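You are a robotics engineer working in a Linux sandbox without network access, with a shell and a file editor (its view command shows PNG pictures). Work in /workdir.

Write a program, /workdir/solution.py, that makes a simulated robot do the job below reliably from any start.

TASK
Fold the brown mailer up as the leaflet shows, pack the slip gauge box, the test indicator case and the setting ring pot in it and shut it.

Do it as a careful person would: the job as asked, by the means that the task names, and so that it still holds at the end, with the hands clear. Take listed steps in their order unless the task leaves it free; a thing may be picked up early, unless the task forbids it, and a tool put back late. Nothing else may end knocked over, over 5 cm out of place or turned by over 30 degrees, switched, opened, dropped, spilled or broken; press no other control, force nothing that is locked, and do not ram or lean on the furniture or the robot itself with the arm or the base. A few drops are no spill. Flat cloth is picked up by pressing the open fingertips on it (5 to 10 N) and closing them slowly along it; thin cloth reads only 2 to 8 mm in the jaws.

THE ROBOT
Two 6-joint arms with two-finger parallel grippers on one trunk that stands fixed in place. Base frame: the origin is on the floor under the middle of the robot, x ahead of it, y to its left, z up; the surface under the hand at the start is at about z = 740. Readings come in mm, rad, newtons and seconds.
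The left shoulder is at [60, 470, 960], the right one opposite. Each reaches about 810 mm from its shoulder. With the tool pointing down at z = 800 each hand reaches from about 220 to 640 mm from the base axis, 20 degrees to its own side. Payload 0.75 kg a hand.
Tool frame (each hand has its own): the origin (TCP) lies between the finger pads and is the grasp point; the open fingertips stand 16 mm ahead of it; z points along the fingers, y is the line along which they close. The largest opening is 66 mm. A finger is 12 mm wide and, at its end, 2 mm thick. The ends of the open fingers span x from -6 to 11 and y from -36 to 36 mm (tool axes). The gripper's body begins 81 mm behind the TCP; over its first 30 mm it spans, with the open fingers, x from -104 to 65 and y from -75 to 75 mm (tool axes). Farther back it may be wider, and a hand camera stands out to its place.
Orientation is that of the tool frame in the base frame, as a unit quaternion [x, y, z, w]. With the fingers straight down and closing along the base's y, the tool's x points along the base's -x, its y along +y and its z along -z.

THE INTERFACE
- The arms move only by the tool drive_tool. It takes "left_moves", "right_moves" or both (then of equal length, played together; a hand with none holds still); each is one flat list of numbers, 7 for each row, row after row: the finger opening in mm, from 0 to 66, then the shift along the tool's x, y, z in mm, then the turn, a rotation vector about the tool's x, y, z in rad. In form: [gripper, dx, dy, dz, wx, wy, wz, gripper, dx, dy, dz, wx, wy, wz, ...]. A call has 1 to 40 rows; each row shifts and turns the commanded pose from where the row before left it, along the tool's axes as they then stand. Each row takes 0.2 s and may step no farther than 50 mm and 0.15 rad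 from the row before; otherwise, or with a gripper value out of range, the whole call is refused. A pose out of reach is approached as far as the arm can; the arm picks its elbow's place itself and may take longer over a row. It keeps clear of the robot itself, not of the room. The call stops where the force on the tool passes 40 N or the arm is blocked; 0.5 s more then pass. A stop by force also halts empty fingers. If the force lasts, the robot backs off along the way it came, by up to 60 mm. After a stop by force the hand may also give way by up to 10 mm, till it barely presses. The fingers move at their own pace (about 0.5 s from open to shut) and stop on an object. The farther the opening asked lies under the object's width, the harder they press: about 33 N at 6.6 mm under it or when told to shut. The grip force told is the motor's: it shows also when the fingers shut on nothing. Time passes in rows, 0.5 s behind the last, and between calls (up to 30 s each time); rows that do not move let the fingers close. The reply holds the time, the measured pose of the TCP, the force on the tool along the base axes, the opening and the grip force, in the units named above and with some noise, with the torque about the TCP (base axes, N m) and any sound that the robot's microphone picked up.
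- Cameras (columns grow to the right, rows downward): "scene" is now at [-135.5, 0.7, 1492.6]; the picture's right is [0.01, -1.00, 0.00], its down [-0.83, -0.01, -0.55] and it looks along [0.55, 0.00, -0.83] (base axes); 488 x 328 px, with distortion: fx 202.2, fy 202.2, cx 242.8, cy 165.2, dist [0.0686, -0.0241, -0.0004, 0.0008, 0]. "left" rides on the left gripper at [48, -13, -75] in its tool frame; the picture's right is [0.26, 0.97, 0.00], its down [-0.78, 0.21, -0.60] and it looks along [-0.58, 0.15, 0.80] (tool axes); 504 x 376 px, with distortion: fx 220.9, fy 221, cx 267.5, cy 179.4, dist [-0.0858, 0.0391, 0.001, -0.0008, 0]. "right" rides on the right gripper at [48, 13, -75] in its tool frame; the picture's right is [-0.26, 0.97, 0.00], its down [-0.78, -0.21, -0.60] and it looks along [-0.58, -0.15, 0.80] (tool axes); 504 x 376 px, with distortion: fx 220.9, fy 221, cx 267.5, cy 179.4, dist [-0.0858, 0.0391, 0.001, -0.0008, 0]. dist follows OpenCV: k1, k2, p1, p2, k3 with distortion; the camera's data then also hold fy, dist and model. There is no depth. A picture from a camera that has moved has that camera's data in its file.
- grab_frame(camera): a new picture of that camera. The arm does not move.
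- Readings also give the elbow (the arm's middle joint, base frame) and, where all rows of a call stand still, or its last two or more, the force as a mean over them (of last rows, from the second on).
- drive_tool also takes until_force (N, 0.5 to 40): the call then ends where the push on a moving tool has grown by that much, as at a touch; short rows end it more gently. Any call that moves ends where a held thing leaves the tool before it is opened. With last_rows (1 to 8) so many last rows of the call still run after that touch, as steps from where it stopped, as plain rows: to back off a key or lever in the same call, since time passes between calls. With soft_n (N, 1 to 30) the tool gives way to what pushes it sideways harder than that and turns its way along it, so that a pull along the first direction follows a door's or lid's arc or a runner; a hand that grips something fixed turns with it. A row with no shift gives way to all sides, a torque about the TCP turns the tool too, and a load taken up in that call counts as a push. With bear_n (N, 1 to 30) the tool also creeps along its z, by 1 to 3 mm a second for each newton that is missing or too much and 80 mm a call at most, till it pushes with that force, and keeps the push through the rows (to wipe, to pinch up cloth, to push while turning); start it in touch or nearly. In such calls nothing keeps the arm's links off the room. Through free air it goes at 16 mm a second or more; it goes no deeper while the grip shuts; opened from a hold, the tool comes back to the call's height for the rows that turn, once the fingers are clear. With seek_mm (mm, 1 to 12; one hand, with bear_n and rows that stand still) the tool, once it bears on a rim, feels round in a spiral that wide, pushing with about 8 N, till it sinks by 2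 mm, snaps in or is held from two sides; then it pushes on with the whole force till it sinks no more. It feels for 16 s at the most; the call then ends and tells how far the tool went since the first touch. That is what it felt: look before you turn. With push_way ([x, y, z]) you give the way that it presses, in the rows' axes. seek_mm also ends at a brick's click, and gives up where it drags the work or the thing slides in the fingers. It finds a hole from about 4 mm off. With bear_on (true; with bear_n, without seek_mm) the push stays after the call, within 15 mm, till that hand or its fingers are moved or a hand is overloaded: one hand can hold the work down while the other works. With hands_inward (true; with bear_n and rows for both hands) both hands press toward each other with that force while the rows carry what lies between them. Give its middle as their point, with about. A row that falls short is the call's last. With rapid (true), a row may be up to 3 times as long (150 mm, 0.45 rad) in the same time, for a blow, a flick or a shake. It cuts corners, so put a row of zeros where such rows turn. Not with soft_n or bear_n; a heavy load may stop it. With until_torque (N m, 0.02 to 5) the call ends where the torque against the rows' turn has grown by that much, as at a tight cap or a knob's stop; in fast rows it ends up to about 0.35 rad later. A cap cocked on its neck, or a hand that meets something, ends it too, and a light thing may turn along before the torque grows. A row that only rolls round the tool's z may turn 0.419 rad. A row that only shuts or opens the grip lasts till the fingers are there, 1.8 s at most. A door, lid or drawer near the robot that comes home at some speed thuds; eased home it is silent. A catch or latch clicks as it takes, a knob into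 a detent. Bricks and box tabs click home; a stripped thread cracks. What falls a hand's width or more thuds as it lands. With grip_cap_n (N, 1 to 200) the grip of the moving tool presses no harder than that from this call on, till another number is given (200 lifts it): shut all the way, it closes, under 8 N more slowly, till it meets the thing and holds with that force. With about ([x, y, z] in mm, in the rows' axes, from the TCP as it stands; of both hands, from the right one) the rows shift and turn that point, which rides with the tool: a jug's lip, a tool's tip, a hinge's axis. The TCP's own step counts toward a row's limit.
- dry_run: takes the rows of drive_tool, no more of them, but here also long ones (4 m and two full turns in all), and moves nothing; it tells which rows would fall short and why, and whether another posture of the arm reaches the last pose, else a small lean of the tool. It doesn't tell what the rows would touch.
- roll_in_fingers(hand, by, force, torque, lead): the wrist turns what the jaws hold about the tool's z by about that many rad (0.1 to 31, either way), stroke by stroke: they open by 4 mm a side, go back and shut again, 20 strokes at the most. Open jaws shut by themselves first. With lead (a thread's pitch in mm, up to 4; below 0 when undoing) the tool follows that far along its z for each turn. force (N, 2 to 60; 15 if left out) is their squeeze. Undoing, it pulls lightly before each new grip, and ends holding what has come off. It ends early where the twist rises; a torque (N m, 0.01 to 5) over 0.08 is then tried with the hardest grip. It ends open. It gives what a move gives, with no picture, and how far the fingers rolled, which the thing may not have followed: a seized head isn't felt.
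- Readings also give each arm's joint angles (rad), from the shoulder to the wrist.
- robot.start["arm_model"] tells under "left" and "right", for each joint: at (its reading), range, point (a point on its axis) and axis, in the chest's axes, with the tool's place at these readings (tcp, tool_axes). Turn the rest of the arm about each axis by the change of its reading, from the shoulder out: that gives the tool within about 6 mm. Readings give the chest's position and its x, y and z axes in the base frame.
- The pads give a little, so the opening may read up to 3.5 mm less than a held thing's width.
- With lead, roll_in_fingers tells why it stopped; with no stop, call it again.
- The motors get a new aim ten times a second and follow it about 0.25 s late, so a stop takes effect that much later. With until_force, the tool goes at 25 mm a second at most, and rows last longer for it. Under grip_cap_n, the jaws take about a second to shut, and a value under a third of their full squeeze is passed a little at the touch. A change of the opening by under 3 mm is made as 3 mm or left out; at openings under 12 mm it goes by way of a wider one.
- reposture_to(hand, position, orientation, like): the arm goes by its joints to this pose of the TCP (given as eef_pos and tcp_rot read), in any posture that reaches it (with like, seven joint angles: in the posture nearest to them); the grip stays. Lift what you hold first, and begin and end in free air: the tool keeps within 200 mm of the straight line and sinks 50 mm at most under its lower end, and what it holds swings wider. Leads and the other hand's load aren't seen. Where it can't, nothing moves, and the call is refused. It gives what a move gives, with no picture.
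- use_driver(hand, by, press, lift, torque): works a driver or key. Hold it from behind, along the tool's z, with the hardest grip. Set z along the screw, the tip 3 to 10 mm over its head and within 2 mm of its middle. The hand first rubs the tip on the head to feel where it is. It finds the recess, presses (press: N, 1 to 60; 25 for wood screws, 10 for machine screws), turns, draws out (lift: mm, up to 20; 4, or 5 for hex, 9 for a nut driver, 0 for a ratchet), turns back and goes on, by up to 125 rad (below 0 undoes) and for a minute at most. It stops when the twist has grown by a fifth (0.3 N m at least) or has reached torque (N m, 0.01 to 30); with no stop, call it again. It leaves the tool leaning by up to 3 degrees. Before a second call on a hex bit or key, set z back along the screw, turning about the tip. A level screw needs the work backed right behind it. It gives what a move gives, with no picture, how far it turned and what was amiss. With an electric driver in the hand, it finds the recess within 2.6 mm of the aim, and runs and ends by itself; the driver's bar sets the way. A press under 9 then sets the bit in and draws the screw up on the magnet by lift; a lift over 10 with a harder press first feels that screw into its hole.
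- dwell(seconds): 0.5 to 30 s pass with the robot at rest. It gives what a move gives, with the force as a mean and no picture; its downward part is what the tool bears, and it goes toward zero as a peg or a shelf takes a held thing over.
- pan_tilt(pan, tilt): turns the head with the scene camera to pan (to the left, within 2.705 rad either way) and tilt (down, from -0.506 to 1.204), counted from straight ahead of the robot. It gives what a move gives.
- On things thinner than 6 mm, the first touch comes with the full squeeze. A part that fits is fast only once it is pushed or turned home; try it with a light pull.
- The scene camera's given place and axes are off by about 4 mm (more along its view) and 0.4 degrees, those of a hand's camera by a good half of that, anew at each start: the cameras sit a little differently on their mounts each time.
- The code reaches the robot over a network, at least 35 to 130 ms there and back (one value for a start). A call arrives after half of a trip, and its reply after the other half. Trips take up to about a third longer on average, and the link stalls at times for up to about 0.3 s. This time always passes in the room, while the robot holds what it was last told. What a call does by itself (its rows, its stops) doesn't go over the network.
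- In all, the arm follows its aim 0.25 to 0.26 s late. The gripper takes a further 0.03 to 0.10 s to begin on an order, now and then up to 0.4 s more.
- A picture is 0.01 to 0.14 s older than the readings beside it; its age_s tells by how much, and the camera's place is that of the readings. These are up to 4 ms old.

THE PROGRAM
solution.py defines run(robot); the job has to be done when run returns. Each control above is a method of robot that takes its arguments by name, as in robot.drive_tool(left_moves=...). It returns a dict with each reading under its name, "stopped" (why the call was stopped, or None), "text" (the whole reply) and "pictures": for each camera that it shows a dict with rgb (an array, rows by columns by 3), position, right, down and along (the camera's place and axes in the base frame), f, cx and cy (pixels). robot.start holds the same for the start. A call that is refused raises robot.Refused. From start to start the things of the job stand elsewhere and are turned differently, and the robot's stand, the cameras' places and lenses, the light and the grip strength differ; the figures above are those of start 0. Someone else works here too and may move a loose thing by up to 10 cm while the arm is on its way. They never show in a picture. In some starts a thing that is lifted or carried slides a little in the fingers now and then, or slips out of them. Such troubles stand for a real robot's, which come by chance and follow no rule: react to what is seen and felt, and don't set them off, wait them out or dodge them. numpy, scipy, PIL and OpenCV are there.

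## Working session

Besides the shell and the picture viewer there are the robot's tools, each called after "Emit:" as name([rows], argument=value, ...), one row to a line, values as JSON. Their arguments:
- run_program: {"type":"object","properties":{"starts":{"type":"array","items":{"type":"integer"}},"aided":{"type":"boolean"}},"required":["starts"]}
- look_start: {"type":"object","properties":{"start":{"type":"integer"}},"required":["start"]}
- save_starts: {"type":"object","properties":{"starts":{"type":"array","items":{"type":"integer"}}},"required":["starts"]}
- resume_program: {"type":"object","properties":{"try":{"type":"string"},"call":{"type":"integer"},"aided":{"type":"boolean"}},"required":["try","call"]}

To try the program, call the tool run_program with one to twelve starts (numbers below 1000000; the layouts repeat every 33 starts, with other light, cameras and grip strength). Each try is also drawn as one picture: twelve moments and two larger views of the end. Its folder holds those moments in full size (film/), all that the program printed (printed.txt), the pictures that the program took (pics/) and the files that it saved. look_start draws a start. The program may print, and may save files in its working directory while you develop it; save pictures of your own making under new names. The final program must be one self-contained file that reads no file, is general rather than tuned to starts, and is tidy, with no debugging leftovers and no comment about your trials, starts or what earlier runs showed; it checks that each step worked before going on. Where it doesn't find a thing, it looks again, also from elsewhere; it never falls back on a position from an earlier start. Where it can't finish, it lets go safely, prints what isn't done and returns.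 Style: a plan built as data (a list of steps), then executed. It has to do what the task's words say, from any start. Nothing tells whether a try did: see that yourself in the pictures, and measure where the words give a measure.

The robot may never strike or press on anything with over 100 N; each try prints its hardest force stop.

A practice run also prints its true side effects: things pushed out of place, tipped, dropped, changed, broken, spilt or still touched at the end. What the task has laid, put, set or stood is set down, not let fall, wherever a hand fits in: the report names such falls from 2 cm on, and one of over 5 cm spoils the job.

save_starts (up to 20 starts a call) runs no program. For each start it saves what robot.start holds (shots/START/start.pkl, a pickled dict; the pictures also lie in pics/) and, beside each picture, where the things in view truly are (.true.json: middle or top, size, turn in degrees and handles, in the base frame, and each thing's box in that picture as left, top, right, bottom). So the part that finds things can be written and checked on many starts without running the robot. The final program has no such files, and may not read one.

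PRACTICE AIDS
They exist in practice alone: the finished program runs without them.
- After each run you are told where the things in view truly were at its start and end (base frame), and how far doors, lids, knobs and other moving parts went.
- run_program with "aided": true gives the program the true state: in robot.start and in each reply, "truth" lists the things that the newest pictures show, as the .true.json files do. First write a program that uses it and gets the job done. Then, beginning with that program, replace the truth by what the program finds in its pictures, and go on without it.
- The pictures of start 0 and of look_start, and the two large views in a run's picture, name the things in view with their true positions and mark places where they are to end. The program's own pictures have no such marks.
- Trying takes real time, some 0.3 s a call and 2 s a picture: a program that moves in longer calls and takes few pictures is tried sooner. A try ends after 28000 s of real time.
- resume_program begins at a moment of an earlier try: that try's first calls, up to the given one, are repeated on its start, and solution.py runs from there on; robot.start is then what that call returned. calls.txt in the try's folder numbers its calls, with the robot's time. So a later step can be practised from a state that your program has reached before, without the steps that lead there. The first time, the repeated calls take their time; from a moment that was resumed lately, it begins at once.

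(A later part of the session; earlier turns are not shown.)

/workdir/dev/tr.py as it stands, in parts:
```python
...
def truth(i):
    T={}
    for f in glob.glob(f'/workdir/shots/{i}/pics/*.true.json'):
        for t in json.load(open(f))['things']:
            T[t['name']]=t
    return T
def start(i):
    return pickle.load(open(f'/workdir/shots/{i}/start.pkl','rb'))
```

View /tmp/b.png

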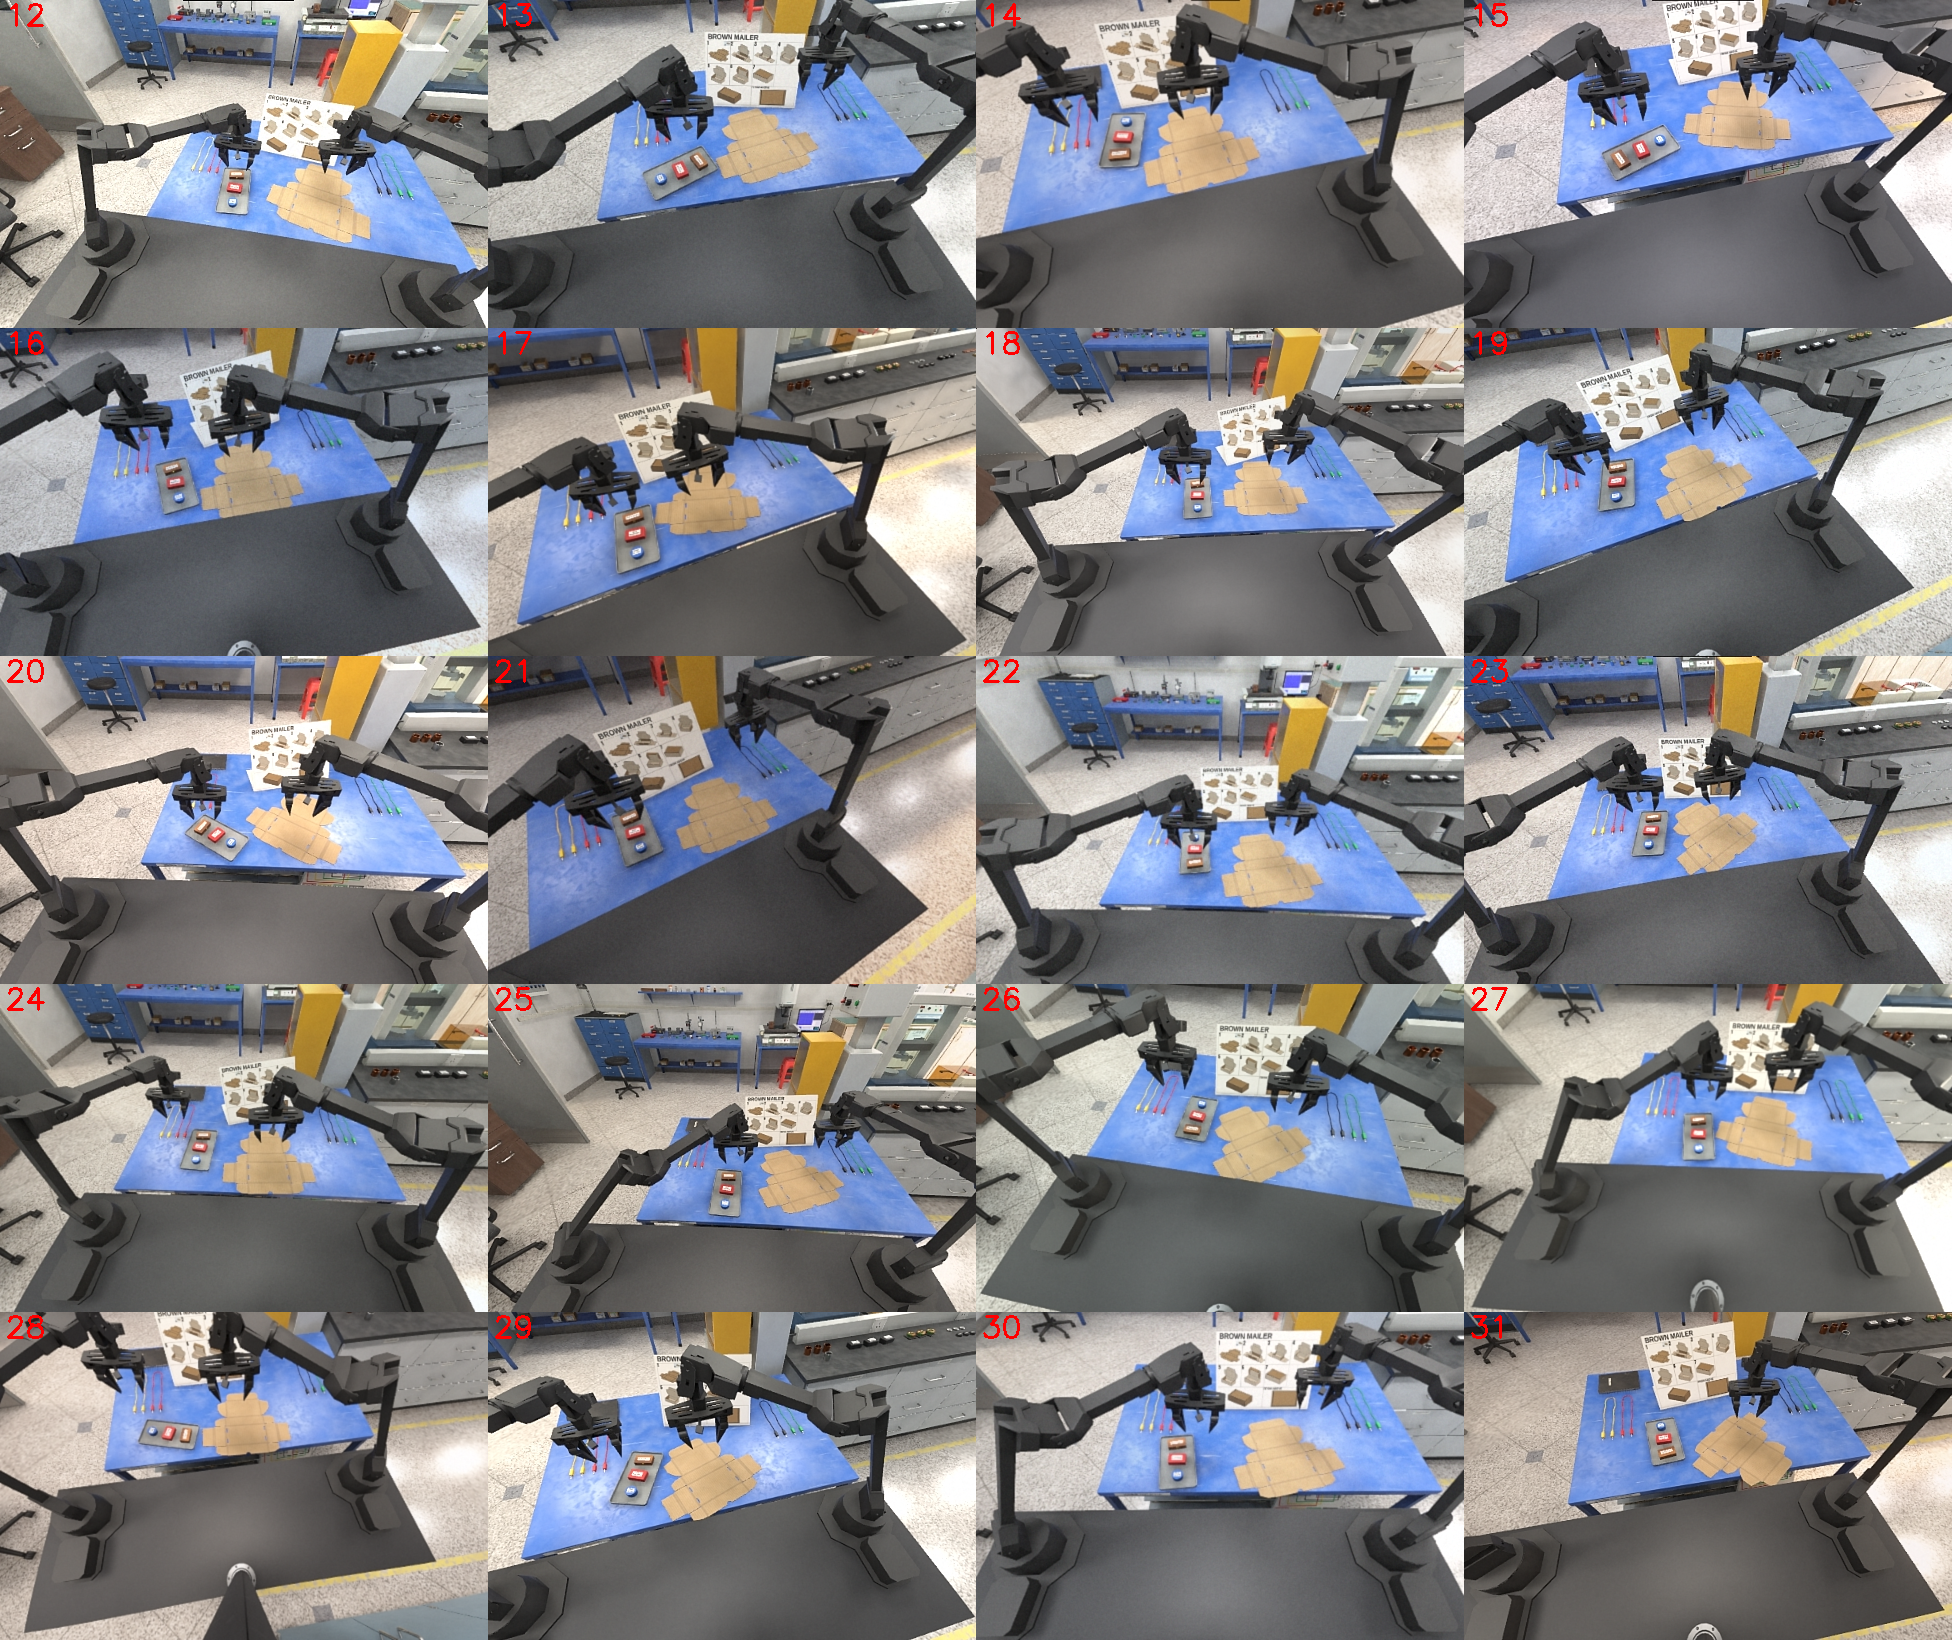

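```bash
cd /workdir; cat > solution.py <<'E'
import numpy as np, time, os
from scipy.spatial.transform import Rotation as Rot
def run(robot):
    print(os.getcwd(), [a for a in dir(robot) if not a.startswith('_')])
    def show(r,tag):
        print(tag, r['time_s'], r['stopped'], 'L',r['left_eef_pos'], r['left_tcp_rot'],'R', r['right_eef_pos'], r['right_tcp_rot'], r['right_wrist_force'], list(r['pictures']), round(time.time()-t0,2))
    t0=time.time()
    show(robot.start,'start')
    r=robot.drive_tool(right_moves=[66,0,0,0,0,0,0]); show(r,'zero'); print(r['text']); print(r.keys())
    r=robot.drive_tool(right_moves=[66,0,0,0,0,0,0]); show(r,'zero')
    r=robot.drive_tool(right_moves=[66,-30,0,0,0,0,0]*4); show(r,'x+120')
    r=robot.drive_tool(right_moves=[66,0,0,0,0,0,0]); show(r,'zero')
    r=robot.drive_tool(right_moves=[66,0,0,30,0,0,0]*4); show(r,'z-120')
    r=robot.drive_tool(right_moves=[66,0,0,0,0,0,0]); show(r,'zero')
    r=robot.drive_tool(right_moves=[66,0,0,0,0,0,0]); show(r,'zero')
    r=robot.drive_tool(right_moves=[66,-20,0,0,0,-0.1,0]*4); show(r,'tilt')
    r=robot.grab_frame(camera='right'); print(r.keys(), r['text'])
    r=robot.dry_run(right_moves=[66,-400,0,0,0,0,0]); print(r['text'], r.keys())
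    r=robot.dwell(seconds=1); show(r,'dwell')
    print(r.get('truth'))
E
```

```text
(no output)
```

Emit:
run_program(starts=[0], aided=true)

```text
start 0: the program ran to its end; ended at 10 s after 11 calls; force stops 0; side effects: none; picture: runs/004_start0/film.png
truly, at the start (base frame, mm): brown mailer middle [403.0, -262.0, 741.0], turned -102.0 degrees; slip gauge box middle [440.0, 222.0, 754.0], turned 4.0 degrees; brown mailer inside top [407.0, -262.0, 743.0], turned -102.0 degrees; test indicator case middle [440.0, 142.0, 754.0], turned -5.0 degrees; setting ring pot middle [440.0, 64.0, 754.0], turned 0.0 degrees; outgoing tray middle [440.0, 142.0, 747.0], turned 0.0 degrees; brown mailer front wall middle [322.0, -245.0, 741.0], turned to 0.0 degrees (shut 90.0, open 0.0); brown mailer left front ear middle [347.0, -128.0, 741.0], turned to -0.0 degrees (shut 90.0, open 0.0); brown mailer left outer wall middle [428.0, -139.0, 741.0], turned to -0.0 degrees (shut 90.0, open 0.0); brown mailer left wall top middle [434.0, -110.0, 741.0], turned to 0.0 degrees (shut 90.0, open 0.0); brown mailer back wall middle [484.0, -278.0, 741.0], turned to -0.0 degrees (shut 90.0, open 0.0); brown mailer left inner wall middle [440.0, -81.0, 741.0], turned to 0.0 degrees (shut 90.0, open 0.0); brown mailer left back ear middle [507.0, -161.0, 741.0], turned to 0.0 degrees (shut 90.0, open 0.0); brown mailer right front ear middle [299.0, -363.0, 741.0], turned to -0.0 degrees (shut 90.0, open 0.0); brown mailer right outer wall middle [378.0, -384.0, 741.0], turned to -0.0 degrees (shut 90.0, open 0.0); brown mailer right wall top middle [372.0, -413.0, 741.0], turned to 0.0 degrees (shut 90.0, open 0.0)
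truly, at the end (base frame, mm): brown mailer middle [403.0, -262.0, 741.0], turned -102.0 degrees; slip gauge box middle [440.0, 222.0, 754.0], turned 4.0 degrees; brown mailer inside top [407.0, -262.0, 743.0], turned -102.0 degrees; test indicator case middle [440.0, 142.0, 754.0], turned -5.0 degrees; setting ring pot middle [440.0, 64.0, 754.0], turned 0.0 degrees; brown mailer left lid wing middle [587.0, -191.0, 741.0], turned to 0.0 degrees (shut 90.0, open 0.0); brown mailer left back ear middle [507.0, -161.0, 741.0], turned to 0.0 degrees (shut 90.0, open 0.0); brown mailer lid middle [564.0, -294.0, 741.0], turned to -0.0 degrees (shut 90.0, open 0.0); brown mailer back wall middle [484.0, -278.0, 741.0], turned to -0.0 degrees (shut 90.0, open 0.0); brown mailer tuck flap middle [640.0, -310.0, 741.0], turned to -0.0 degrees (shut 90.0, open 0.0); brown mailer left outer wall middle [428.0, -139.0, 741.0], turned to -0.0 degrees (shut 90.0, open 0.0); brown mailer left wall top middle [434.0, -110.0, 741.0], turned to 0.0 degrees (shut 90.0, open 0.0); brown mailer left inner wall middle [440.0, -81.0, 741.0], turned to 0.0 degrees (shut 90.0, open 0.0); brown mailer right lid wing middle [544.0, -399.0, 741.0], turned to 0.0 degrees (shut 90.0, open 0.0); brown mailer right back ear middle [459.0, -395.0, 741.0], turned to 0.0 degrees (shut 90.0, open 0.0); outgoing tray middle [440.0, 142.0, 747.0], turned 0.0 degrees
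truly, parts that move: brown mailer front wall turns from 90 (shut) to 0 (open) degrees: 0 at the start, 0 to 0 on the way, 0 at the end; brown mailer left front ear turns from 90 (shut) to 0 (open) degrees: -0 at the start, -0 to -0 on the way, -0 at the end; brown mailer left outer wall turns from 90 (shut) to 0 (open) degrees: -0 at the start, -0 to -0 on the way, -0 at the end; brown mailer left wall top turns from 90 (shut) to 0 (open) degrees: 0 at the start, 0 to 0 on the way, 0 at the end; brown mailer back wall turns from 90 (shut) to 0 (open) degrees: -0 at the start, -0 to -0 on the way, -0 at the end; brown mailer left inner wall turns from 90 (shut) to 0 (open) degrees: 0 at the start, 0 to 0 on the way, 0 at the end; brown mailer left back ear turns from 90 (shut) to 0 (open) degrees: 0 at the start, 0 to 0 on the way, 0 at the end; brown mailer right front ear turns from 90 (shut) to 0 (open) degrees: -0 at the start, -0 to -0 on the way, -0 at the end
 142.0, 754.0], 'size': [68.0, 46.0, 21.0], 'yaw': -5.0, 'tilt': 0, 'foot_top_z': [744.0, 765.0]}, {'name': 'setting ring pot', 'centre': [440.0, 64.0, 754.0], 'size': [42.0, 42.0, 21.0], 'yaw': 0.0, 'tilt': 0, 'foot_top_z': [744.0, 765.0]}, {'name': 'brown mailer left lid wing', 'centre': [587.0, -191.0, 741.0], 'handles': [[602.0, -177.0, 741.0]], 'moves': 'turns', 'axis': [0.98, -0.2, 0.0], 'pivot': [580.0, -209.0, 741.0], 'now': 0.0, 'shut_open': [90.0, 0.0]}, {'name': 'brown mailer left back ear', 'centre': [507.0, -161.0, 741.0], 'handles': [[507.0, -141.0, 741.0]], 'moves': 'turns', 'axis': [0.98, -0.2, 0.0], 'pivot': [504.0, -185.0, 741.0], 'now': 0.0, 'shut_open': [90.0, 0.0]}, {'name': 'brown mailer lid', 'centre': [564.0, -294.0, 741.0], 'moves': 'turns', 'axis': [-0.2, -0.98, 0.0], 'pivot': [510.0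, -283.0, 741.0], 'now': -0.0, 'shut_open': [90.0, 0.0]}, {'name': 'brown mailer back wall', 'centre': [484.0, -278.0, 741.0], 'moves': 'turns', 'axis': [-0.2, -0.98, 0.0], 'pivot': [458.0, -273.0, 741.0], 'now': -0.0, 'shut_open': [90.0, 0.0]}, {'name': 'brown mailer tuck flap', 'centre': [640.0, -310.0, 741.0], 'handles': [[655.0, -313.0, 741.0]], 'moves': 'turns', 'axis': [-0.2, -0.98, 0.0], 'pivot': [618.0, -305.0, 741.0], 'now': -0.0, 'shut_open': [90.0, 0.0]}, {'name': 'brown mailer left outer wall', 'centre': [428.0, -139.0, 741.0], 'moves': 'turns', 'axis': [0.98, -0.2, 0.0], 'pivot': [423.0, -165.0, 741.0], 'now': -0.0, 'shut_open': [90.0, 0.0]}, {'name': 'brown mailer left wall top', 'centre': [434.0, -110.0, 741.0], 'moves': 'turns', 'axis': [0.98, -0.2, 0.0], 'pivot': [433.0, -113.0, 741.0], 'now': 0.0, 'shut_open': [90.0, 0.0]}, {'name': 'brown mailer left inner wall', 'centre': [440.0, -81.0, 741.0], 'handles': [[443.0, -63.0, 741.0]], 'moves': 'turns', 'axis': [0.98, -0.2, 0.0], 'pivot': [435.0, -107.0, 741.0], 'now': 0.0, 'shut_open': [90.0, 0.0]}, {'name': 'brown mailer right lid wing', 'centre': [544.0, -399.0, 741.0], 'handles': [[553.0, -418.0, 741.0]], 'moves': 'turns', 'axis': [-0.98, 0.2, 0.0], 'pivot': [545.0, -379.0, 741.0], 'now': 0.0, 'shut_open': [90.0, 0.0]}, {'name': 'brown mailer right back ear', 'centre': [459.0, -395.0, 741.0], 'handles': [[451.0, -414.0, 741.0]], 'moves': 'turns', 'axis': [-0.98, 0.2, 0.0], 'pivot': [466.0, -371.0, 741.0], 'now': 0.0, 'shut_open': [90.0, 0.0]}, {'name': 'outgoing tray', 'centre': [440.0, 142.0, 747.0], 'size': [140.0, 260.0, 14.0], 'yaw': 0.0, 'tilt': 0, 'foot_top_z': [740.0, 754.0]}]
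```

```bash
cd /workdir/runs/004_start0; ls -R . | head -70; cut -c1-400 printed.txt | head -60; cat calls.txt
```

```text
.:
calls.txt
film
film.png
pics
printed.txt
solution.py

./film:
00_0s.png
01_0s.png
02_0s.png
03_5s.png
04_5s.png
05_5s.png
06_5s.png
07_5s.png
08_5s.png
09_10s.png
10_10s.png
11_10s.png

./pics:
000_left.json
000_left.png
000_right.json
000_right.png
000_scene.json
000_scene.png
010_right.json
010_right.png
/workdir/runs/004_start0 ['Refused', 'start']
start 0.0 None L [329.7, 125.9, 1011.6] [0.002, 1.0, 0.006, -0.004] R [356.1, -216.8, 1039.6] [-0.002, 1.0, -0.005, -0.006] [0.0, -0.1, -1.0] ['scene', 'right', 'left'] 0.0
zero 0.8 None L [329.4, 125.8, 1011.6] [0.002, 1.0, 0.005, -0.005] R [356.5, -217.1, 1039.6] [-0.002, 1.0, -0.006, -0.005] [0.1, -0.2, -0.2] [] 0.46
time_s: 0.8
left_eef_pos: [329.4, 125.8, 1011.6]
left_tcp_rot: [0.002, 1.0, 0.005, -0.005]
left_wrist_force: [-0.8, 1.4, -0.5]
left_mean force: [-0.56, 0.66, -0.38]
left_wrist_torque: [-0.04, -0.04, -0.01]
left_grip_width: 66.0
left_gripper_force: 0.0
left_joint angles: [0.906, 0.283, 0.0, 1.354, 0.002, 1.518, 0.902]
left_elbow: [146.9, 358.9, 1230.9]
right_eef_pos: [356.5, -217.1, 1039.6]
right_tcp_rot: [-0.002, 1.0, -0.006, -0.005]
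right_wrist_force: [0.1, -0.2, -0.2]
right_mean force: [0.18, -0.44, -0.09]
right_wrist_torque: [0.0, 0.06, 0.02]
right_grip_width: 66.0
right_gripper_force: 0.1
right_joint angles: [0.707, 0.113, 0.0, 1.496, -0.002, 1.548, 0.703]
right_elbow: [131.0, -408.9, 1251.1]
right joints allow a turn about the tool's z of: [2.269, -3.665]
chest position: [-0.1, -0.1, 960.1]
chest axes: [[1.0, 0.0, 0.0], [0.0, 1.0, 0.0], [0.0, 0.0, 1.0]]
head pan, tilt: [0.009, 0.984]
dict_keys(['stopped', 'text', 'time_s', 'left_eef_pos', 'left_tcp_rot', 'left_wrist_force', 'left_mean force', 'left_wrist_torque', 'left_grip_width', 'left_gripper_force', 'left_joint angles', 'left_elbow', 'right_eef_pos', 'right_tcp_rot', 'right_wrist_force', 'right_mean force', 'right_wrist_torque', 'right_grip_width', 'right_gripper_force', 'right_joint angles', 'right_elbow', "right joints a
zero 1.5 None L [329.4, 125.7, 1011.6] [0.002, 1.0, 0.005, -0.005] R [356.5, -217.1, 1039.6] [-0.002, 1.0, -0.006, -0.005] [0.2, -0.6, 0.4] [] 0.88
x+120 2.9 None L [329.5, 125.7, 1011.7] [0.002, 1.0, 0.005, -0.005] R [473.7, -217.7, 1037.8] [0.0, 1.0, -0.006, -0.007] [-4.0, -2.9, -2.8] [] 1.63
zero 3.7 None L [329.5, 125.7, 1011.8] [0.002, 1.0, 0.005, -0.005] R [474.4, -217.3, 1038.4] [-0.001, 1.0, -0.005, -0.006] [-4.8, -3.0, -2.1] [] 2.07
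z-120 5.0 None L [329.5, 125.7, 1011.8] [0.001, 1.0, 0.005, -0.005] R [474.9, -215.9, 922.9] [-0.002, 1.0, -0.003, -0.004] [0.9, -0.4, 1.3] [] 2.81
zero 5.8 None L [329.6, 125.7, 1011.8] [0.001, 1.0, 0.005, -0.005] R [474.6, -216.0, 921.8] [-0.002, 1.0, -0.003, -0.004] [1.2, 1.4, 0.9] [] 3.37
zero 6.6 None L [329.6, 125.7, 1011.9] [0.001, 1.0, 0.005, -0.005] R [474.5, -216.1, 921.6] [-0.002, 1.0, -0.003, -0.004] [0.5, 0.6, 1.1] [] 3.78
tilt 7.9 None L [329.6, 125.7, 1011.9] [0.001, 1.0, 0.005, -0.005] R [551.2, -214.6, 933.1] [-0.004, 0.982, -0.001, 0.19] [0.2, -0.1, 1.3] [] 4.5
dict_keys(['stopped', 'text', 'taken', 'truth', 'pictures']) taken
right hand would fall short: row 1 (row 1: the arm is stretched; short by 297.0 mm and 0.0 rad; no clear posture reaches the last pose from here) dict_keys(['stopped', 'text', 'right hand would fall short', 'truth', 'pictures'])
dwell 9.6 None L [329.7, 125.7, 1011.9] [0.001, 1.0, 0.005, -0.005] R [551.6, -215.0, 932.6] [-0.004, 0.982, -0.002, 0.19] [-0.4, 0.0, 1.4] [] 5.99
[{'name': 'brown mailer', 'centre': [403.0, -262.0, 741.0], 'size': [196.0, 113.0, 3.0], 'yaw': -102.0, 'tilt': 0, 'foot_top_z': [740.0, 743.0]}, {'name': 'slip gauge box', 'centre': [440.0, 222.0, 754.0], 'size': [72.0, 42.0, 20.0], 'yaw': 4.0, 'tilt': 0, 'foot_top_z': [744.0, 764.0]}, {'name': 'brown mailer inside', 'top': [407.0, -262.0, 743.0], 'size': [152.0, 86.0], 'yaw': -102.0}, {'name': '
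1 0.8 s drive_tool
2 1.5 s drive_tool
3 2.9 s drive_tool
4 3.7 s drive_tool
5 5.0 s drive_tool
6 5.8 s drive_tool
7 6.6 s drive_tool
8 7.9 s drive_tool
9 8.0 s grab_frame
10 8.1 s dry_run
11 9.6 s dwell
```

View /workdir/runs/004_start0/film.png

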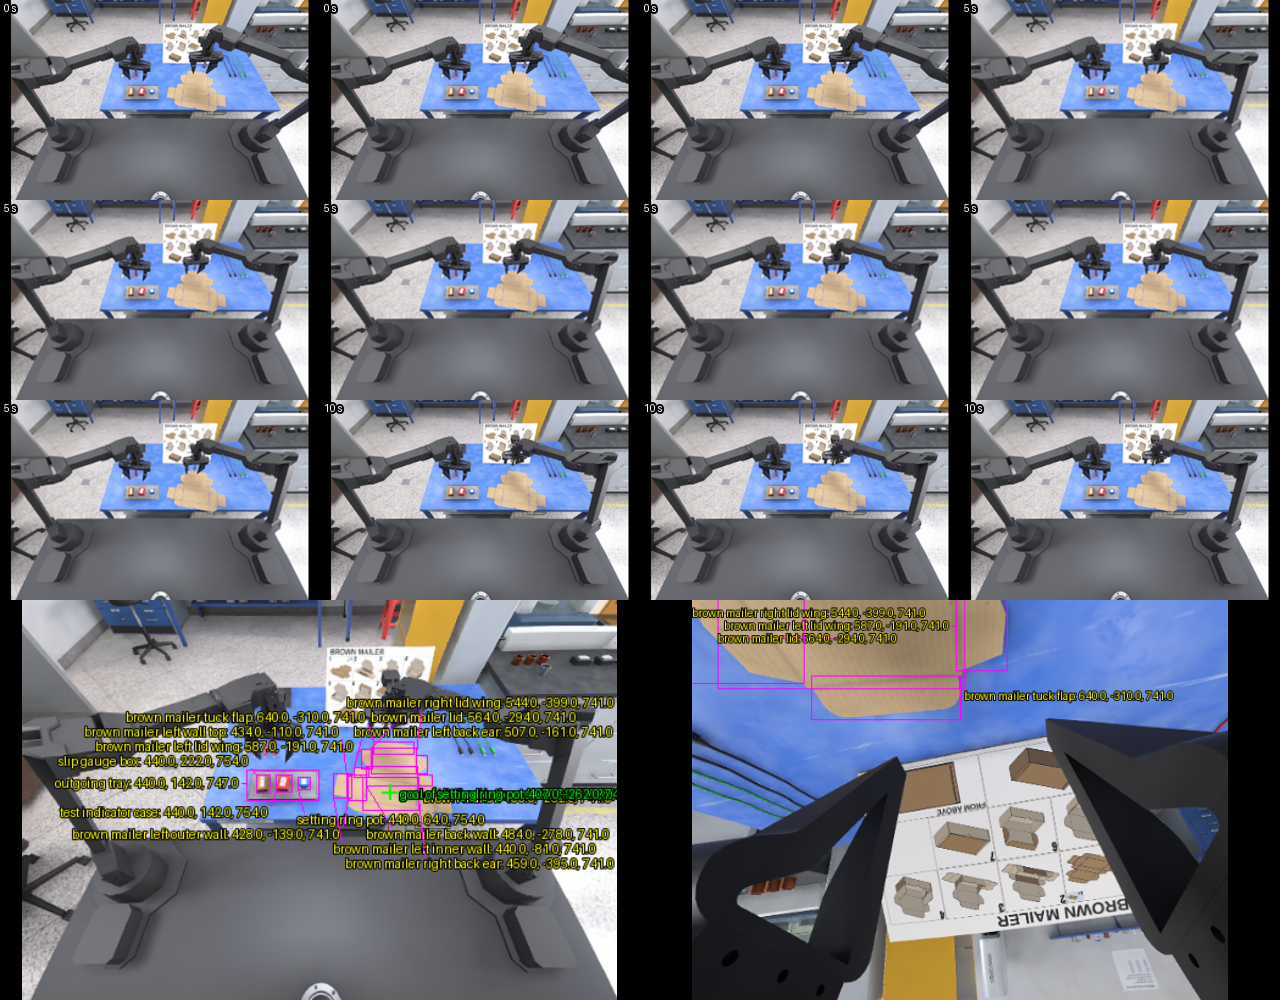

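```bash
cd /workdir; cat > dev/base.py <<'E'
import numpy as np, cv2, pickle, time
from scipy.spatial.transform import Rotation as Rot
np.set_printoptions(precision=1, suppress=True, linewidth=170)
A = np.array
def unit(v):
    v = A(v, float); return v/np.linalg.norm(v)
def rotv(v): return Rot.from_rotvec(v).as_matrix()
def logr(R): return Rot.from_matrix(R).as_rotvec()
def Rx(a): return rotv([a,0,0])
def Ry(a): return rotv([0,a,0])
def Rz(a): return rotv([0,0,a])
def pose(R=None, p=(0,0,0)):
    T = np.eye(4)
    if R is not None: T[:3,:3] = R
    T[:3,3] = p; return T
def inv(T): return pose(T[:3,:3].T, -T[:3,:3].T@T[:3,3])
def app(T, P): return A(P,float)@T[:3,:3].T + T[:3,3]
def frame(z, y):
    z = unit(z); y = A(y,float); y = unit(y - z*(y@z)); return np.column_stack([np.cross(y,z), y, z])
D = np.radians
SIDE = {'left': 1, 'right': -1}
QLO = A([-3.05,-1.815,0.035,-3.05,-1.83,-3.05]); QHI = A([3.05,1.22,3.106,3.05,2.199,3.05])
def chain(hand, q):
    s = SIDE[hand]
    T1 = pose(Rz(-s*q[0]), (60, 470*s, 960))
    T2 = T1@pose(Ry(q[1]))
    T3 = T2@pose(Ry(q[2]), (59.55, 0, 300))
    T4 = T3@pose(Rz(-s*q[3]), (0,0,200))
    T5 = T4@pose(Ry(q[4]), (0,0,100))
    T6 = T5@pose(Rz(-s*q[5]), (0,0,199.7))
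    return [T1,T2,T3,T4,T5,T6]
def fk(hand, q): return chain(hand,q)[-1]
def ik(hand, T, near=None):
    s = SIDE[hand]
    w = T[:3,3] - 199.7*T[:3,2] - A([60,470*s,960])
    yaw = np.arctan2(w[1], w[0]); r = np.hypot(w[0], w[1]); d = np.hypot(r, w[2])
    a, b = np.hypot(59.55,300), 300.
    c = (d*d-a*a-b*b)/(2*a*b)
    if abs(c) > 1: return None
    e = np.arccos(c); off = np.arctan2(59.55,300)
    q2 = np.arctan2(r, w[2]) - np.arctan2(b*np.sin(e), a+b*np.cos(e)) - off
    q3 = e + off
    M = (Rz(yaw)@Ry(q2+q3)).T@T[:3,:3]
    out = []
    for sg in (1,-1):
        q5 = sg*np.arccos(np.clip(M[2,2],-1,1))
        q4 = np.arctan2(sg*M[1,2], sg*M[0,2]); q6 = np.arctan2(sg*M[2,1], -sg*M[2,0])
        out.append(A([-s*yaw, q2, q3, -s*q4, q5, -s*q6]))
    if near is None: return out[0]
    return min(out, key=lambda q: np.abs(q-near).sum())
def qof(r, hand): return np.delete(A(r[hand+'_joint angles'],float), 2)
def Tof(r, hand): return pose(Rot.from_quat(r[hand+'_tcp_rot']).as_matrix(), r[hand+'_eef_pos'])
def interp(T0, T1, t):
    return pose(T0[:3,:3]@rotv(t*logr(T0[:3,:3].T@T1[:3,:3])), T0[:3,3]+(T1[:3,3]-T0[:3,3])*t)
def look_at(hand, eye, target, up):
    """tool pose that puts the hand camera at eye looking at target; up = direction for the picture's 'down'"""
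    s = SIDE[hand]
    C = pose(np.column_stack([[0.26*s,0.97,0],[-0.78,0.21*s,-0.6],[-0.58,0.15*s,0.8]]), (48,-13*s,-75))
    u,_,vt = np.linalg.svd(C[:3,:3]); C[:3,:3] = u@vt
    return pose(frame(A(target,float)-eye, up), eye)@inv(C)
E
cat > dev/bot.py <<'E'
class Bot:
    def __init__(s, robot):
        s.robot = robot; s.r = robot.start; s.log = []; s.n = 0
        s.cmd = {h: Tof(s.r,h) for h in SIDE}; s.g = {h: float(np.clip(s.r[h+'_grip_width'],0,66)) for h in SIDE}
        s.truth = {}; s.note(s.r); s.pics = []
    def note(s, r):
        for t in r.get('truth') or []: s.truth[t['name'].replace('brown mailer ','')] = t
    def T(s,h): return Tof(s.r,h)
    def q(s,h): return qof(s.r,h)
    def F(s,h): return A(s.r.get(h+'_mean force', s.r[h+'_wrist_force']))
    def call(s, name, **k):
        r = getattr(s.robot, name)(**k); s.n += 1; s.note(r)
        if 'left_eef_pos' in r: s.r = r
        s.log.append((s.n, name, k, {a:b for a,b in r.items() if a!='pictures'}, {h:s.cmd[h].copy() for h in SIDE}))
        return r
    def grab(s, cam, tag=''):
        p = s.call('grab_frame', camera=cam)['pictures'][cam]
        p = dict(p, cam=cam, tag=tag, n=s.n, r={a:b for a,b in s.r.items() if a!='pictures'}, truth=dict(s.truth), cmd={h:s.cmd[h].copy() for h in SIDE}); s.pics.append(p)
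        return p
    def path(s, paths, step=40., turn=0.14, settle=0, **k):
        """paths: hand -> list of (pose, grip); all lists have the same length"""
        n = len(next(iter(paths.values()))); rows = {h: [] for h in paths}; cur = {h: s.cmd[h] for h in paths}; ends = {h: [] for h in paths}
        for i in range(n):
            m = 1
            for h in paths:
                d = inv(cur[h])@paths[h][i][0]
                m = max(m, int(np.ceil(np.linalg.norm(d[:3,3])/step-1e-6)), int(np.ceil(np.linalg.norm(logr(d[:3,:3]))/turn-1e-6)))
            for h in paths:
                T1, g = paths[h][i]; T0 = cur[h]
                if g is not None: s.g[h] = g
                for j in range(m):
                    Tn = interp(T0, T1, (j+1)/m); d = inv(cur[h])@Tn; cur[h] = Tn
                    rows[h].append([s.g[h], *d[:3,3], *logr(d[:3,:3])]); ends[h].append(Tn)
        for h in paths:
            rows[h] += [[s.g[h],0,0,0,0,0,0]]*settle; ends[h] += [cur[h]]*settle
        N = len(next(iter(rows.values())))
        for i in range(0, N, 40):
            for h in paths: s.cmd[h] = ends[h][min(i+40,N)-1]
            r = s.call('drive_tool', **{h+'_moves': [float(x) for row in rows[h][i:i+40] for x in row] for h in paths}, **k)
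            if r['stopped']:
                print('  stopped:', r['stopped'][:200])
                for h in paths: s.cmd[h] = s.T(h)
                break
        return r
    def go(s, h, T, g=None, **k): return s.path({h: [(T,g)]}, **k)
    def shift(s, h, d, g=None, **k): return s.go(h, pose(None,d)@s.cmd[h], g, **k)
    def ang(s): return {''.join(w[0] for w in n.split())+('t' if n=='lid' else ''): round(t['now']) for n,t in s.truth.items() if 'now' in t and abs(t['now'])>0.5}
    def box(s):
        t = s.truth['brown mailer']; return pose(Rz(D(t['yaw'])), [*t['centre'][:2], 740])
    def show(s, tag, h):
        T = s.T(h); d = T[:3,3]-s.cmd[h][:3,3]; t = s.truth.get('brown mailer',{})
        print(f"{s.n:3d} {tag:10s} {h[0]} p{T[:3,3]} lag{d} {np.degrees(logr(T[:3,:3]@s.cmd[h][:3,:3].T))} F{s.F(h)} g{s.r[h+'_grip_width']}/{s.r[h+'_gripper_force']}", t.get('centre'), t.get('yaw'), t.get('tilt'), s.ang(), s.r.get('sound') or s.r.get('heard') or '')
    def save(s): pickle.dump(dict(log=s.log, pics=s.pics), open('log.pkl','wb'))
def run(robot):
    b = Bot(robot)
    try: main(b)
    finally:
        b.save(); print('\n'*3+' '*2500)
E
cat > dev/mk.sh <<'E'
#!/bin/bash
cd /workdir; cat dev/base.py dev/bot.py "$@" > solution.py; python3 -m py_compile solution.py
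E
chmod +x dev/mk.sh
cat > /tmp/t.py <<'E'
import sys; sys.path.insert(0,'/workdir/dev')
from base import *; from tr import *
for i in (0,1,5):
    r=start(i)
    for h in SIDE:
        q=np.delete(r['arm_model'][h]['at'],2); T=fk(h,q); 
        print(T[:3,3]-[0,0,960]-r['arm_model'][h]['tcp'], np.abs(T[:3,:3].T-r['arm_model'][h]['tool_axes']).max(), np.abs(ik(h,T)-q).max(), np.degrees(logr(Tof(r,h)[:3,:3].T@T[:3,:3])))
E
python3 /tmp/t.py
```

```text
[-0.1  0.   0. ] 0.0009023734654924325 4.440892098500626e-16 [-0.   0.1 -0. ]
[-0.1 -0.   0.1] 0.0009359120081894917 1.1102230246251565e-15 [-0.   0.1  0. ]
[-0. -0.  0.] 0.0007962844786210451 6.661338147750939e-16 [ 0.   0.1 -0. ]
[-0.1 -0.  -0. ] 0.0008151744249511603 2.220446049250313e-16 [-0.1  0.   0. ]
[-0.1 -0.   0.1] 0.000956239260633757 8.881784197001252e-16 [0.1 0.1 0. ]
[-0.1 -0.  -0. ] 0.0010243511405130523 4.440892098500626e-16 [-0.1  0.  -0. ]
```

```bash
cd /workdir; cat > dev/e1.py <<'E'
def main(b):
    P = A([400,70,930.])
    down = frame([0,0,-1],[0,1,0])
    Tr = look_at('right', [400,-150,1000], [400,70,1000], [1,0,0])
    Tr = min((look_at('right', [400,-170,1000], [400,70,1000], [np.cos(a),0,np.sin(a)]) for a in np.arange(0,6.28,0.1)), key=lambda T: T[2,2])
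    print(Tr, ik('right',Tr))
    b.go('left', pose(down,P+[0,60,50]))
    b.go('right', pose(None,[0,-60,40])@Tr); b.go('right', Tr, settle=3); b.show('view','right')
    b.go('left', pose(down,P), settle=3); b.show('l','left')
    for a,g in ((0,66),(-90,66),(-90,0),(-45,0),(0,0),(45,0),(90,0),(90,66)):
        b.go('left', pose(Rz(D(a))@down,P), g, settle=4); b.show('l','left'); b.grab('right',f'{a} {g}')
        if a==0: b.grab('left')
    b.grab('scene')
E
dev/mk.sh dev/e1.py
```

```text
(no output)
```

Emit:
run_program(starts=[24], aided=true)

```text
start 24: the program ran to its end; ended at 30 s after 23 calls; force stops 0; side effects: none; picture: runs/005_start24/film.png
truly, at the start (base frame, mm): brown mailer middle [348.0, -96.0, 741.0], turned -87.0 degrees; slip gauge box middle [553.0, 241.0, 754.0], turned -89.0 degrees; brown mailer inside top [352.0, -96.0, 743.0], turned -87.0 degrees; test indicator case middle [473.0, 246.0, 754.0], turned -98.0 degrees; setting ring pot middle [395.0, 250.0, 754.0], turned -93.0 degrees; outgoing tray middle [473.0, 246.0, 747.0], turned -93.0 degrees; red banana plug middle [552.0, 345.0, 746.0], turned -90.0 degrees; red banana plug middle [552.0, 385.0, 746.0], turned -90.0 degrees; yellow banana plug middle [552.0, 430.0, 746.0], turned -90.0 degrees; brown mailer front wall middle [265.0, -99.0, 741.0], turned to 0.0 degrees (shut 90.0, open 0.0); brown mailer left front ear middle [261.0, 20.0, 741.0], turned to -0.0 degrees (shut 90.0, open 0.0); brown mailer left outer wall middle [342.0, 29.0, 741.0], turned to -0.0 degrees (shut 90.0, open 0.0); brown mailer left inner wall middle [340.0, 88.0, 741.0], turned to 0.0 degrees (shut 90.0, open 0.0); brown mailer left wall top middle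 [341.0, 59.0, 741.0], turned to 0.0 degrees (shut 90.0, open 0.0); brown mailer right front ear middle [272.0, -219.0, 741.0], turned to -0.0 degrees (shut 90.0, open 0.0); brown mailer back wall middle [431.0, -92.0, 741.0], turned to -0.0 degrees (shut 90.0, open 0.0)
truly, at the end (base frame, mm): brown mailer middle [348.0, -96.0, 741.0], turned -87.0 degrees; slip gauge box middle [553.0, 241.0, 754.0], turned -89.0 degrees; brown mailer inside top [352.0, -96.0, 743.0], turned -87.0 degrees; test indicator case middle [473.0, 246.0, 754.0], turned -98.0 degrees; setting ring pot middle [395.0, 250.0, 754.0], turned -93.0 degrees; brown mailer left back ear middle [424.0, 27.0, 741.0], turned to 0.0 degrees (shut 90.0, open 0.0); brown mailer left wall top middle [341.0, 59.0, 741.0], turned to 0.0 degrees (shut 90.0, open 0.0); brown mailer left inner wall middle [340.0, 88.0, 741.0], turned to 0.0 degrees (shut 90.0, open 0.0); brown mailer left outer wall middle [342.0, 29.0, 741.0], turned to -0.0 degrees (shut 90.0, open 0.0); brown mailer left lid wing middle [509.0, 18.0, 741.0], turned to 0.0 degrees (shut 90.0, open 0.0); brown mailer left front ear middle [261.0, 20.0, 741.0], turned to -0.0 degrees (shut 90.0, open 0.0); brown mailer back wall middle [431.0, -92.0, 741.0], turned to -0.0 degrees (shut 90.0, open 0.0); outgoing tray middle [473.0, 246.0, 747.0], turned -93.0 degrees; brown mailer lid middle [512.0, -88.0, 741.0], turned to -0.0 degrees (shut 90.0, open 0.0); brown mailer front wall middle [265.0, -99.0, 741.0], turned to 0.0 degrees (shut 90.0, open 0.0); brown mailer right back ear middle [435.0, -212.0, 741.0], turned to 0.0 degrees (shut 90.0, open 0.0)
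truly, parts that move: brown mailer front wall turns from 90 (shut) to 0 (open) degrees: 0 at the start, 0 to 0 on the way, 0 at the end; brown mailer left front ear turns from 90 (shut) to 0 (open) degrees: -0 at the start, -0 to -0 on the way, -0 at the end; brown mailer left outer wall turns from 90 (shut) to 0 (open) degrees: -0 at the start, -0 to -0 on the way, -0 at the end; brown mailer left inner wall turns from 90 (shut) to 0 (open) degrees: 0 at the start, 0 to 0 on the way, 0 at the end; brown mailer left wall top turns from 90 (shut) to 0 (open) degrees: 0 at the start, 0 to 0 on the way, 0 at the end; brown mailer right front ear turns from 90 (shut) to 0 (open) degrees: -0 at the start, -0 to -0 on the way, -0 at the end; brown mailer back wall turns from 90 (shut) to 0 (open) degrees: -0 at the start, -0 to -0 on the way, -0 at the end; brown mailer left back ear turns from 90 (shut) to 0 (open) degrees: 0 at the start, 0 to 0 on the way, 0 at the end
```

```bash
cd /workdir; cat > dev/mont.py <<'E'
#!/usr/bin/env python3
"""mont.py RUN [cols] [scale] [sel...] : montage of a run's pictures -> /tmp/m.png"""
import sys,pickle,glob,cv2,numpy as np
run=sorted(glob.glob('/workdir/runs/*'))[-1] if sys.argv[1]=='-' else glob.glob(f'/workdir/runs/{sys.argv[1]}*')[0]
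cols=int(sys.argv[2]) if len(sys.argv)>2 else 3
sc=float(sys.argv[3]) if len(sys.argv)>3 else 1
P=pickle.load(open(run+'/log.pkl','rb'))['pics']
idx=list(range(len(P)))
if len(sys.argv)>4:
    idx=[]
    for a in sys.argv[4:]:
        if a in('left','right','scene'): idx+=[i for i,p in enumerate(P) if p['cam']==a]
        elif ':' in a: idx+=eval(f'list(range(len(P)))[{a}]')
        else: idx.append(int(a)%len(P))
ims=[]
for i in idx:
    p=P[i]; im=np.ascontiguousarray(p['rgb'][:,:,::-1])
    if p['cam']=='scene':
        h,w=im.shape[:2]; im=im[h//2-66:h//2+66,w//2-88:w//2+88] if not p.get('full') else im
    else: im=cv2.rotate(im,cv2.ROTATE_180)
    im=cv2.resize(im,(int(504*sc),int(376*sc)),interpolation=cv2.INTER_CUBIC if sc>=1 else cv2.INTER_AREA)
    cv2.putText(im,f"{i} #{p['n']} {p['cam'][0]} {p['tag']}",(3,16),0,0.55,(0,255,255),2); ims.append(im)
while len(ims)%cols: ims.append(ims[0]*0)
cv2.imwrite('/tmp/m.png',np.vstack([np.hstack(ims[i:i+cols]) for i in range(0,len(ims),cols)]))
E
cat > dev/pr.sh <<'E'
#!/bin/bash
d=$(ls -d /workdir/runs/* | tail -1); echo $d; grep -v '^ *$' $d/printed.txt | cut -c1-${1:-220}
E
chmod +x dev/*.py dev/*.sh; dev/pr.sh; dev/mont.py - 3 1.2 0:9
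```

```text
/workdir/runs/005_start24
[[  0.3  -1.    0.  400.5]
 [ -0.6  -0.2   0.8 -80.1]
 [ -0.8  -0.2  -0.6 995. ]
 [  0.    0.    0.    1. ]] [ 0.6  0.3  1.7  1.1  0.8 -1.9]
  3 view       r p[396.7 -80.7 994.9] lag[-3.8 -0.6 -0.1] [-0.1  0.4  0. ] F[-2.5 -1.6 -0. ] g65.9/0.0 [348.0, -96.0, 741.0] -87.0 0 {} 
  4 l          l p[400.   70.4 931.7] lag[0.  0.4 1.7] [ 0.5  0.  -0.2] F[-3.3  3.9 -0.8] g65.9/0.1 [348.0, -96.0, 741.0] -87.0 0 {} 
  5 l          l p[400.2  70.2 931.7] lag[0.2 0.2 1.7] [ 0.5 -0.1 -0.2] F[-3.1  4.  -0.7] g65.9/0.0 [348.0, -96.0, 741.0] -87.0 0 {} 
  8 l          l p[401.5  69.7 930.1] lag[ 1.5 -0.3  0.1] [ 0.3 -0.3  0.2] F[ 1.4 -1.2  0.9] g65.9/0.1 [348.0, -96.0, 741.0] -87.0 0 {} 
 10 l          l p[401.6  69.9 929.9] lag[ 1.6 -0.1 -0.1] [ 0.2 -0.2  0.2] F[-0.3  0.5  0.1] g0.0/17.0 [348.0, -96.0, 741.0] -87.0 0 {} 
 12 l          l p[401.8  69.8 929. ] lag[ 1.8 -0.2 -1. ] [ 0.1 -0.3 -0. ] F[ 0.8 -0.9  0.4] g0.0/17.4 [348.0, -96.0, 741.0] -87.0 0 {} 
 14 l          l p[401.3  69.7 927.7] lag[ 1.3 -0.3 -2.3] [ 0.2 -0.2 -0.2] F[ 2.1 -2.5  0.7] g0.0/17.2 [348.0, -96.0, 741.0] -87.0 0 {} 
 17 l          l p[400.8  71.2 928.7] lag[ 0.8  1.2 -1.3] [ 0.6  0.  -0.2] F[-2.5  3.1 -0.7] g0.0/17.1 [348.0, -96.0, 741.0] -87.0 0 {} 
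 19 l          l p[401.5  70.3 928.5] lag[ 1.5  0.3 -1.5] [ 0.4 -0.2 -0. ] F[ 0.8 -0.9  0.4] g0.0/17.9 [348.0, -96.0, 741.0] -87.0 0 {} 
 21 l          l p[401.2  70.1 928.4] lag[ 1.2  0.1 -1.6] [ 0.3 -0.2  0. ] F[-0.7  0.6 -0.3] g65.9/0.1 [348.0, -96.0, 741.0] -87.0 0 {} 
```

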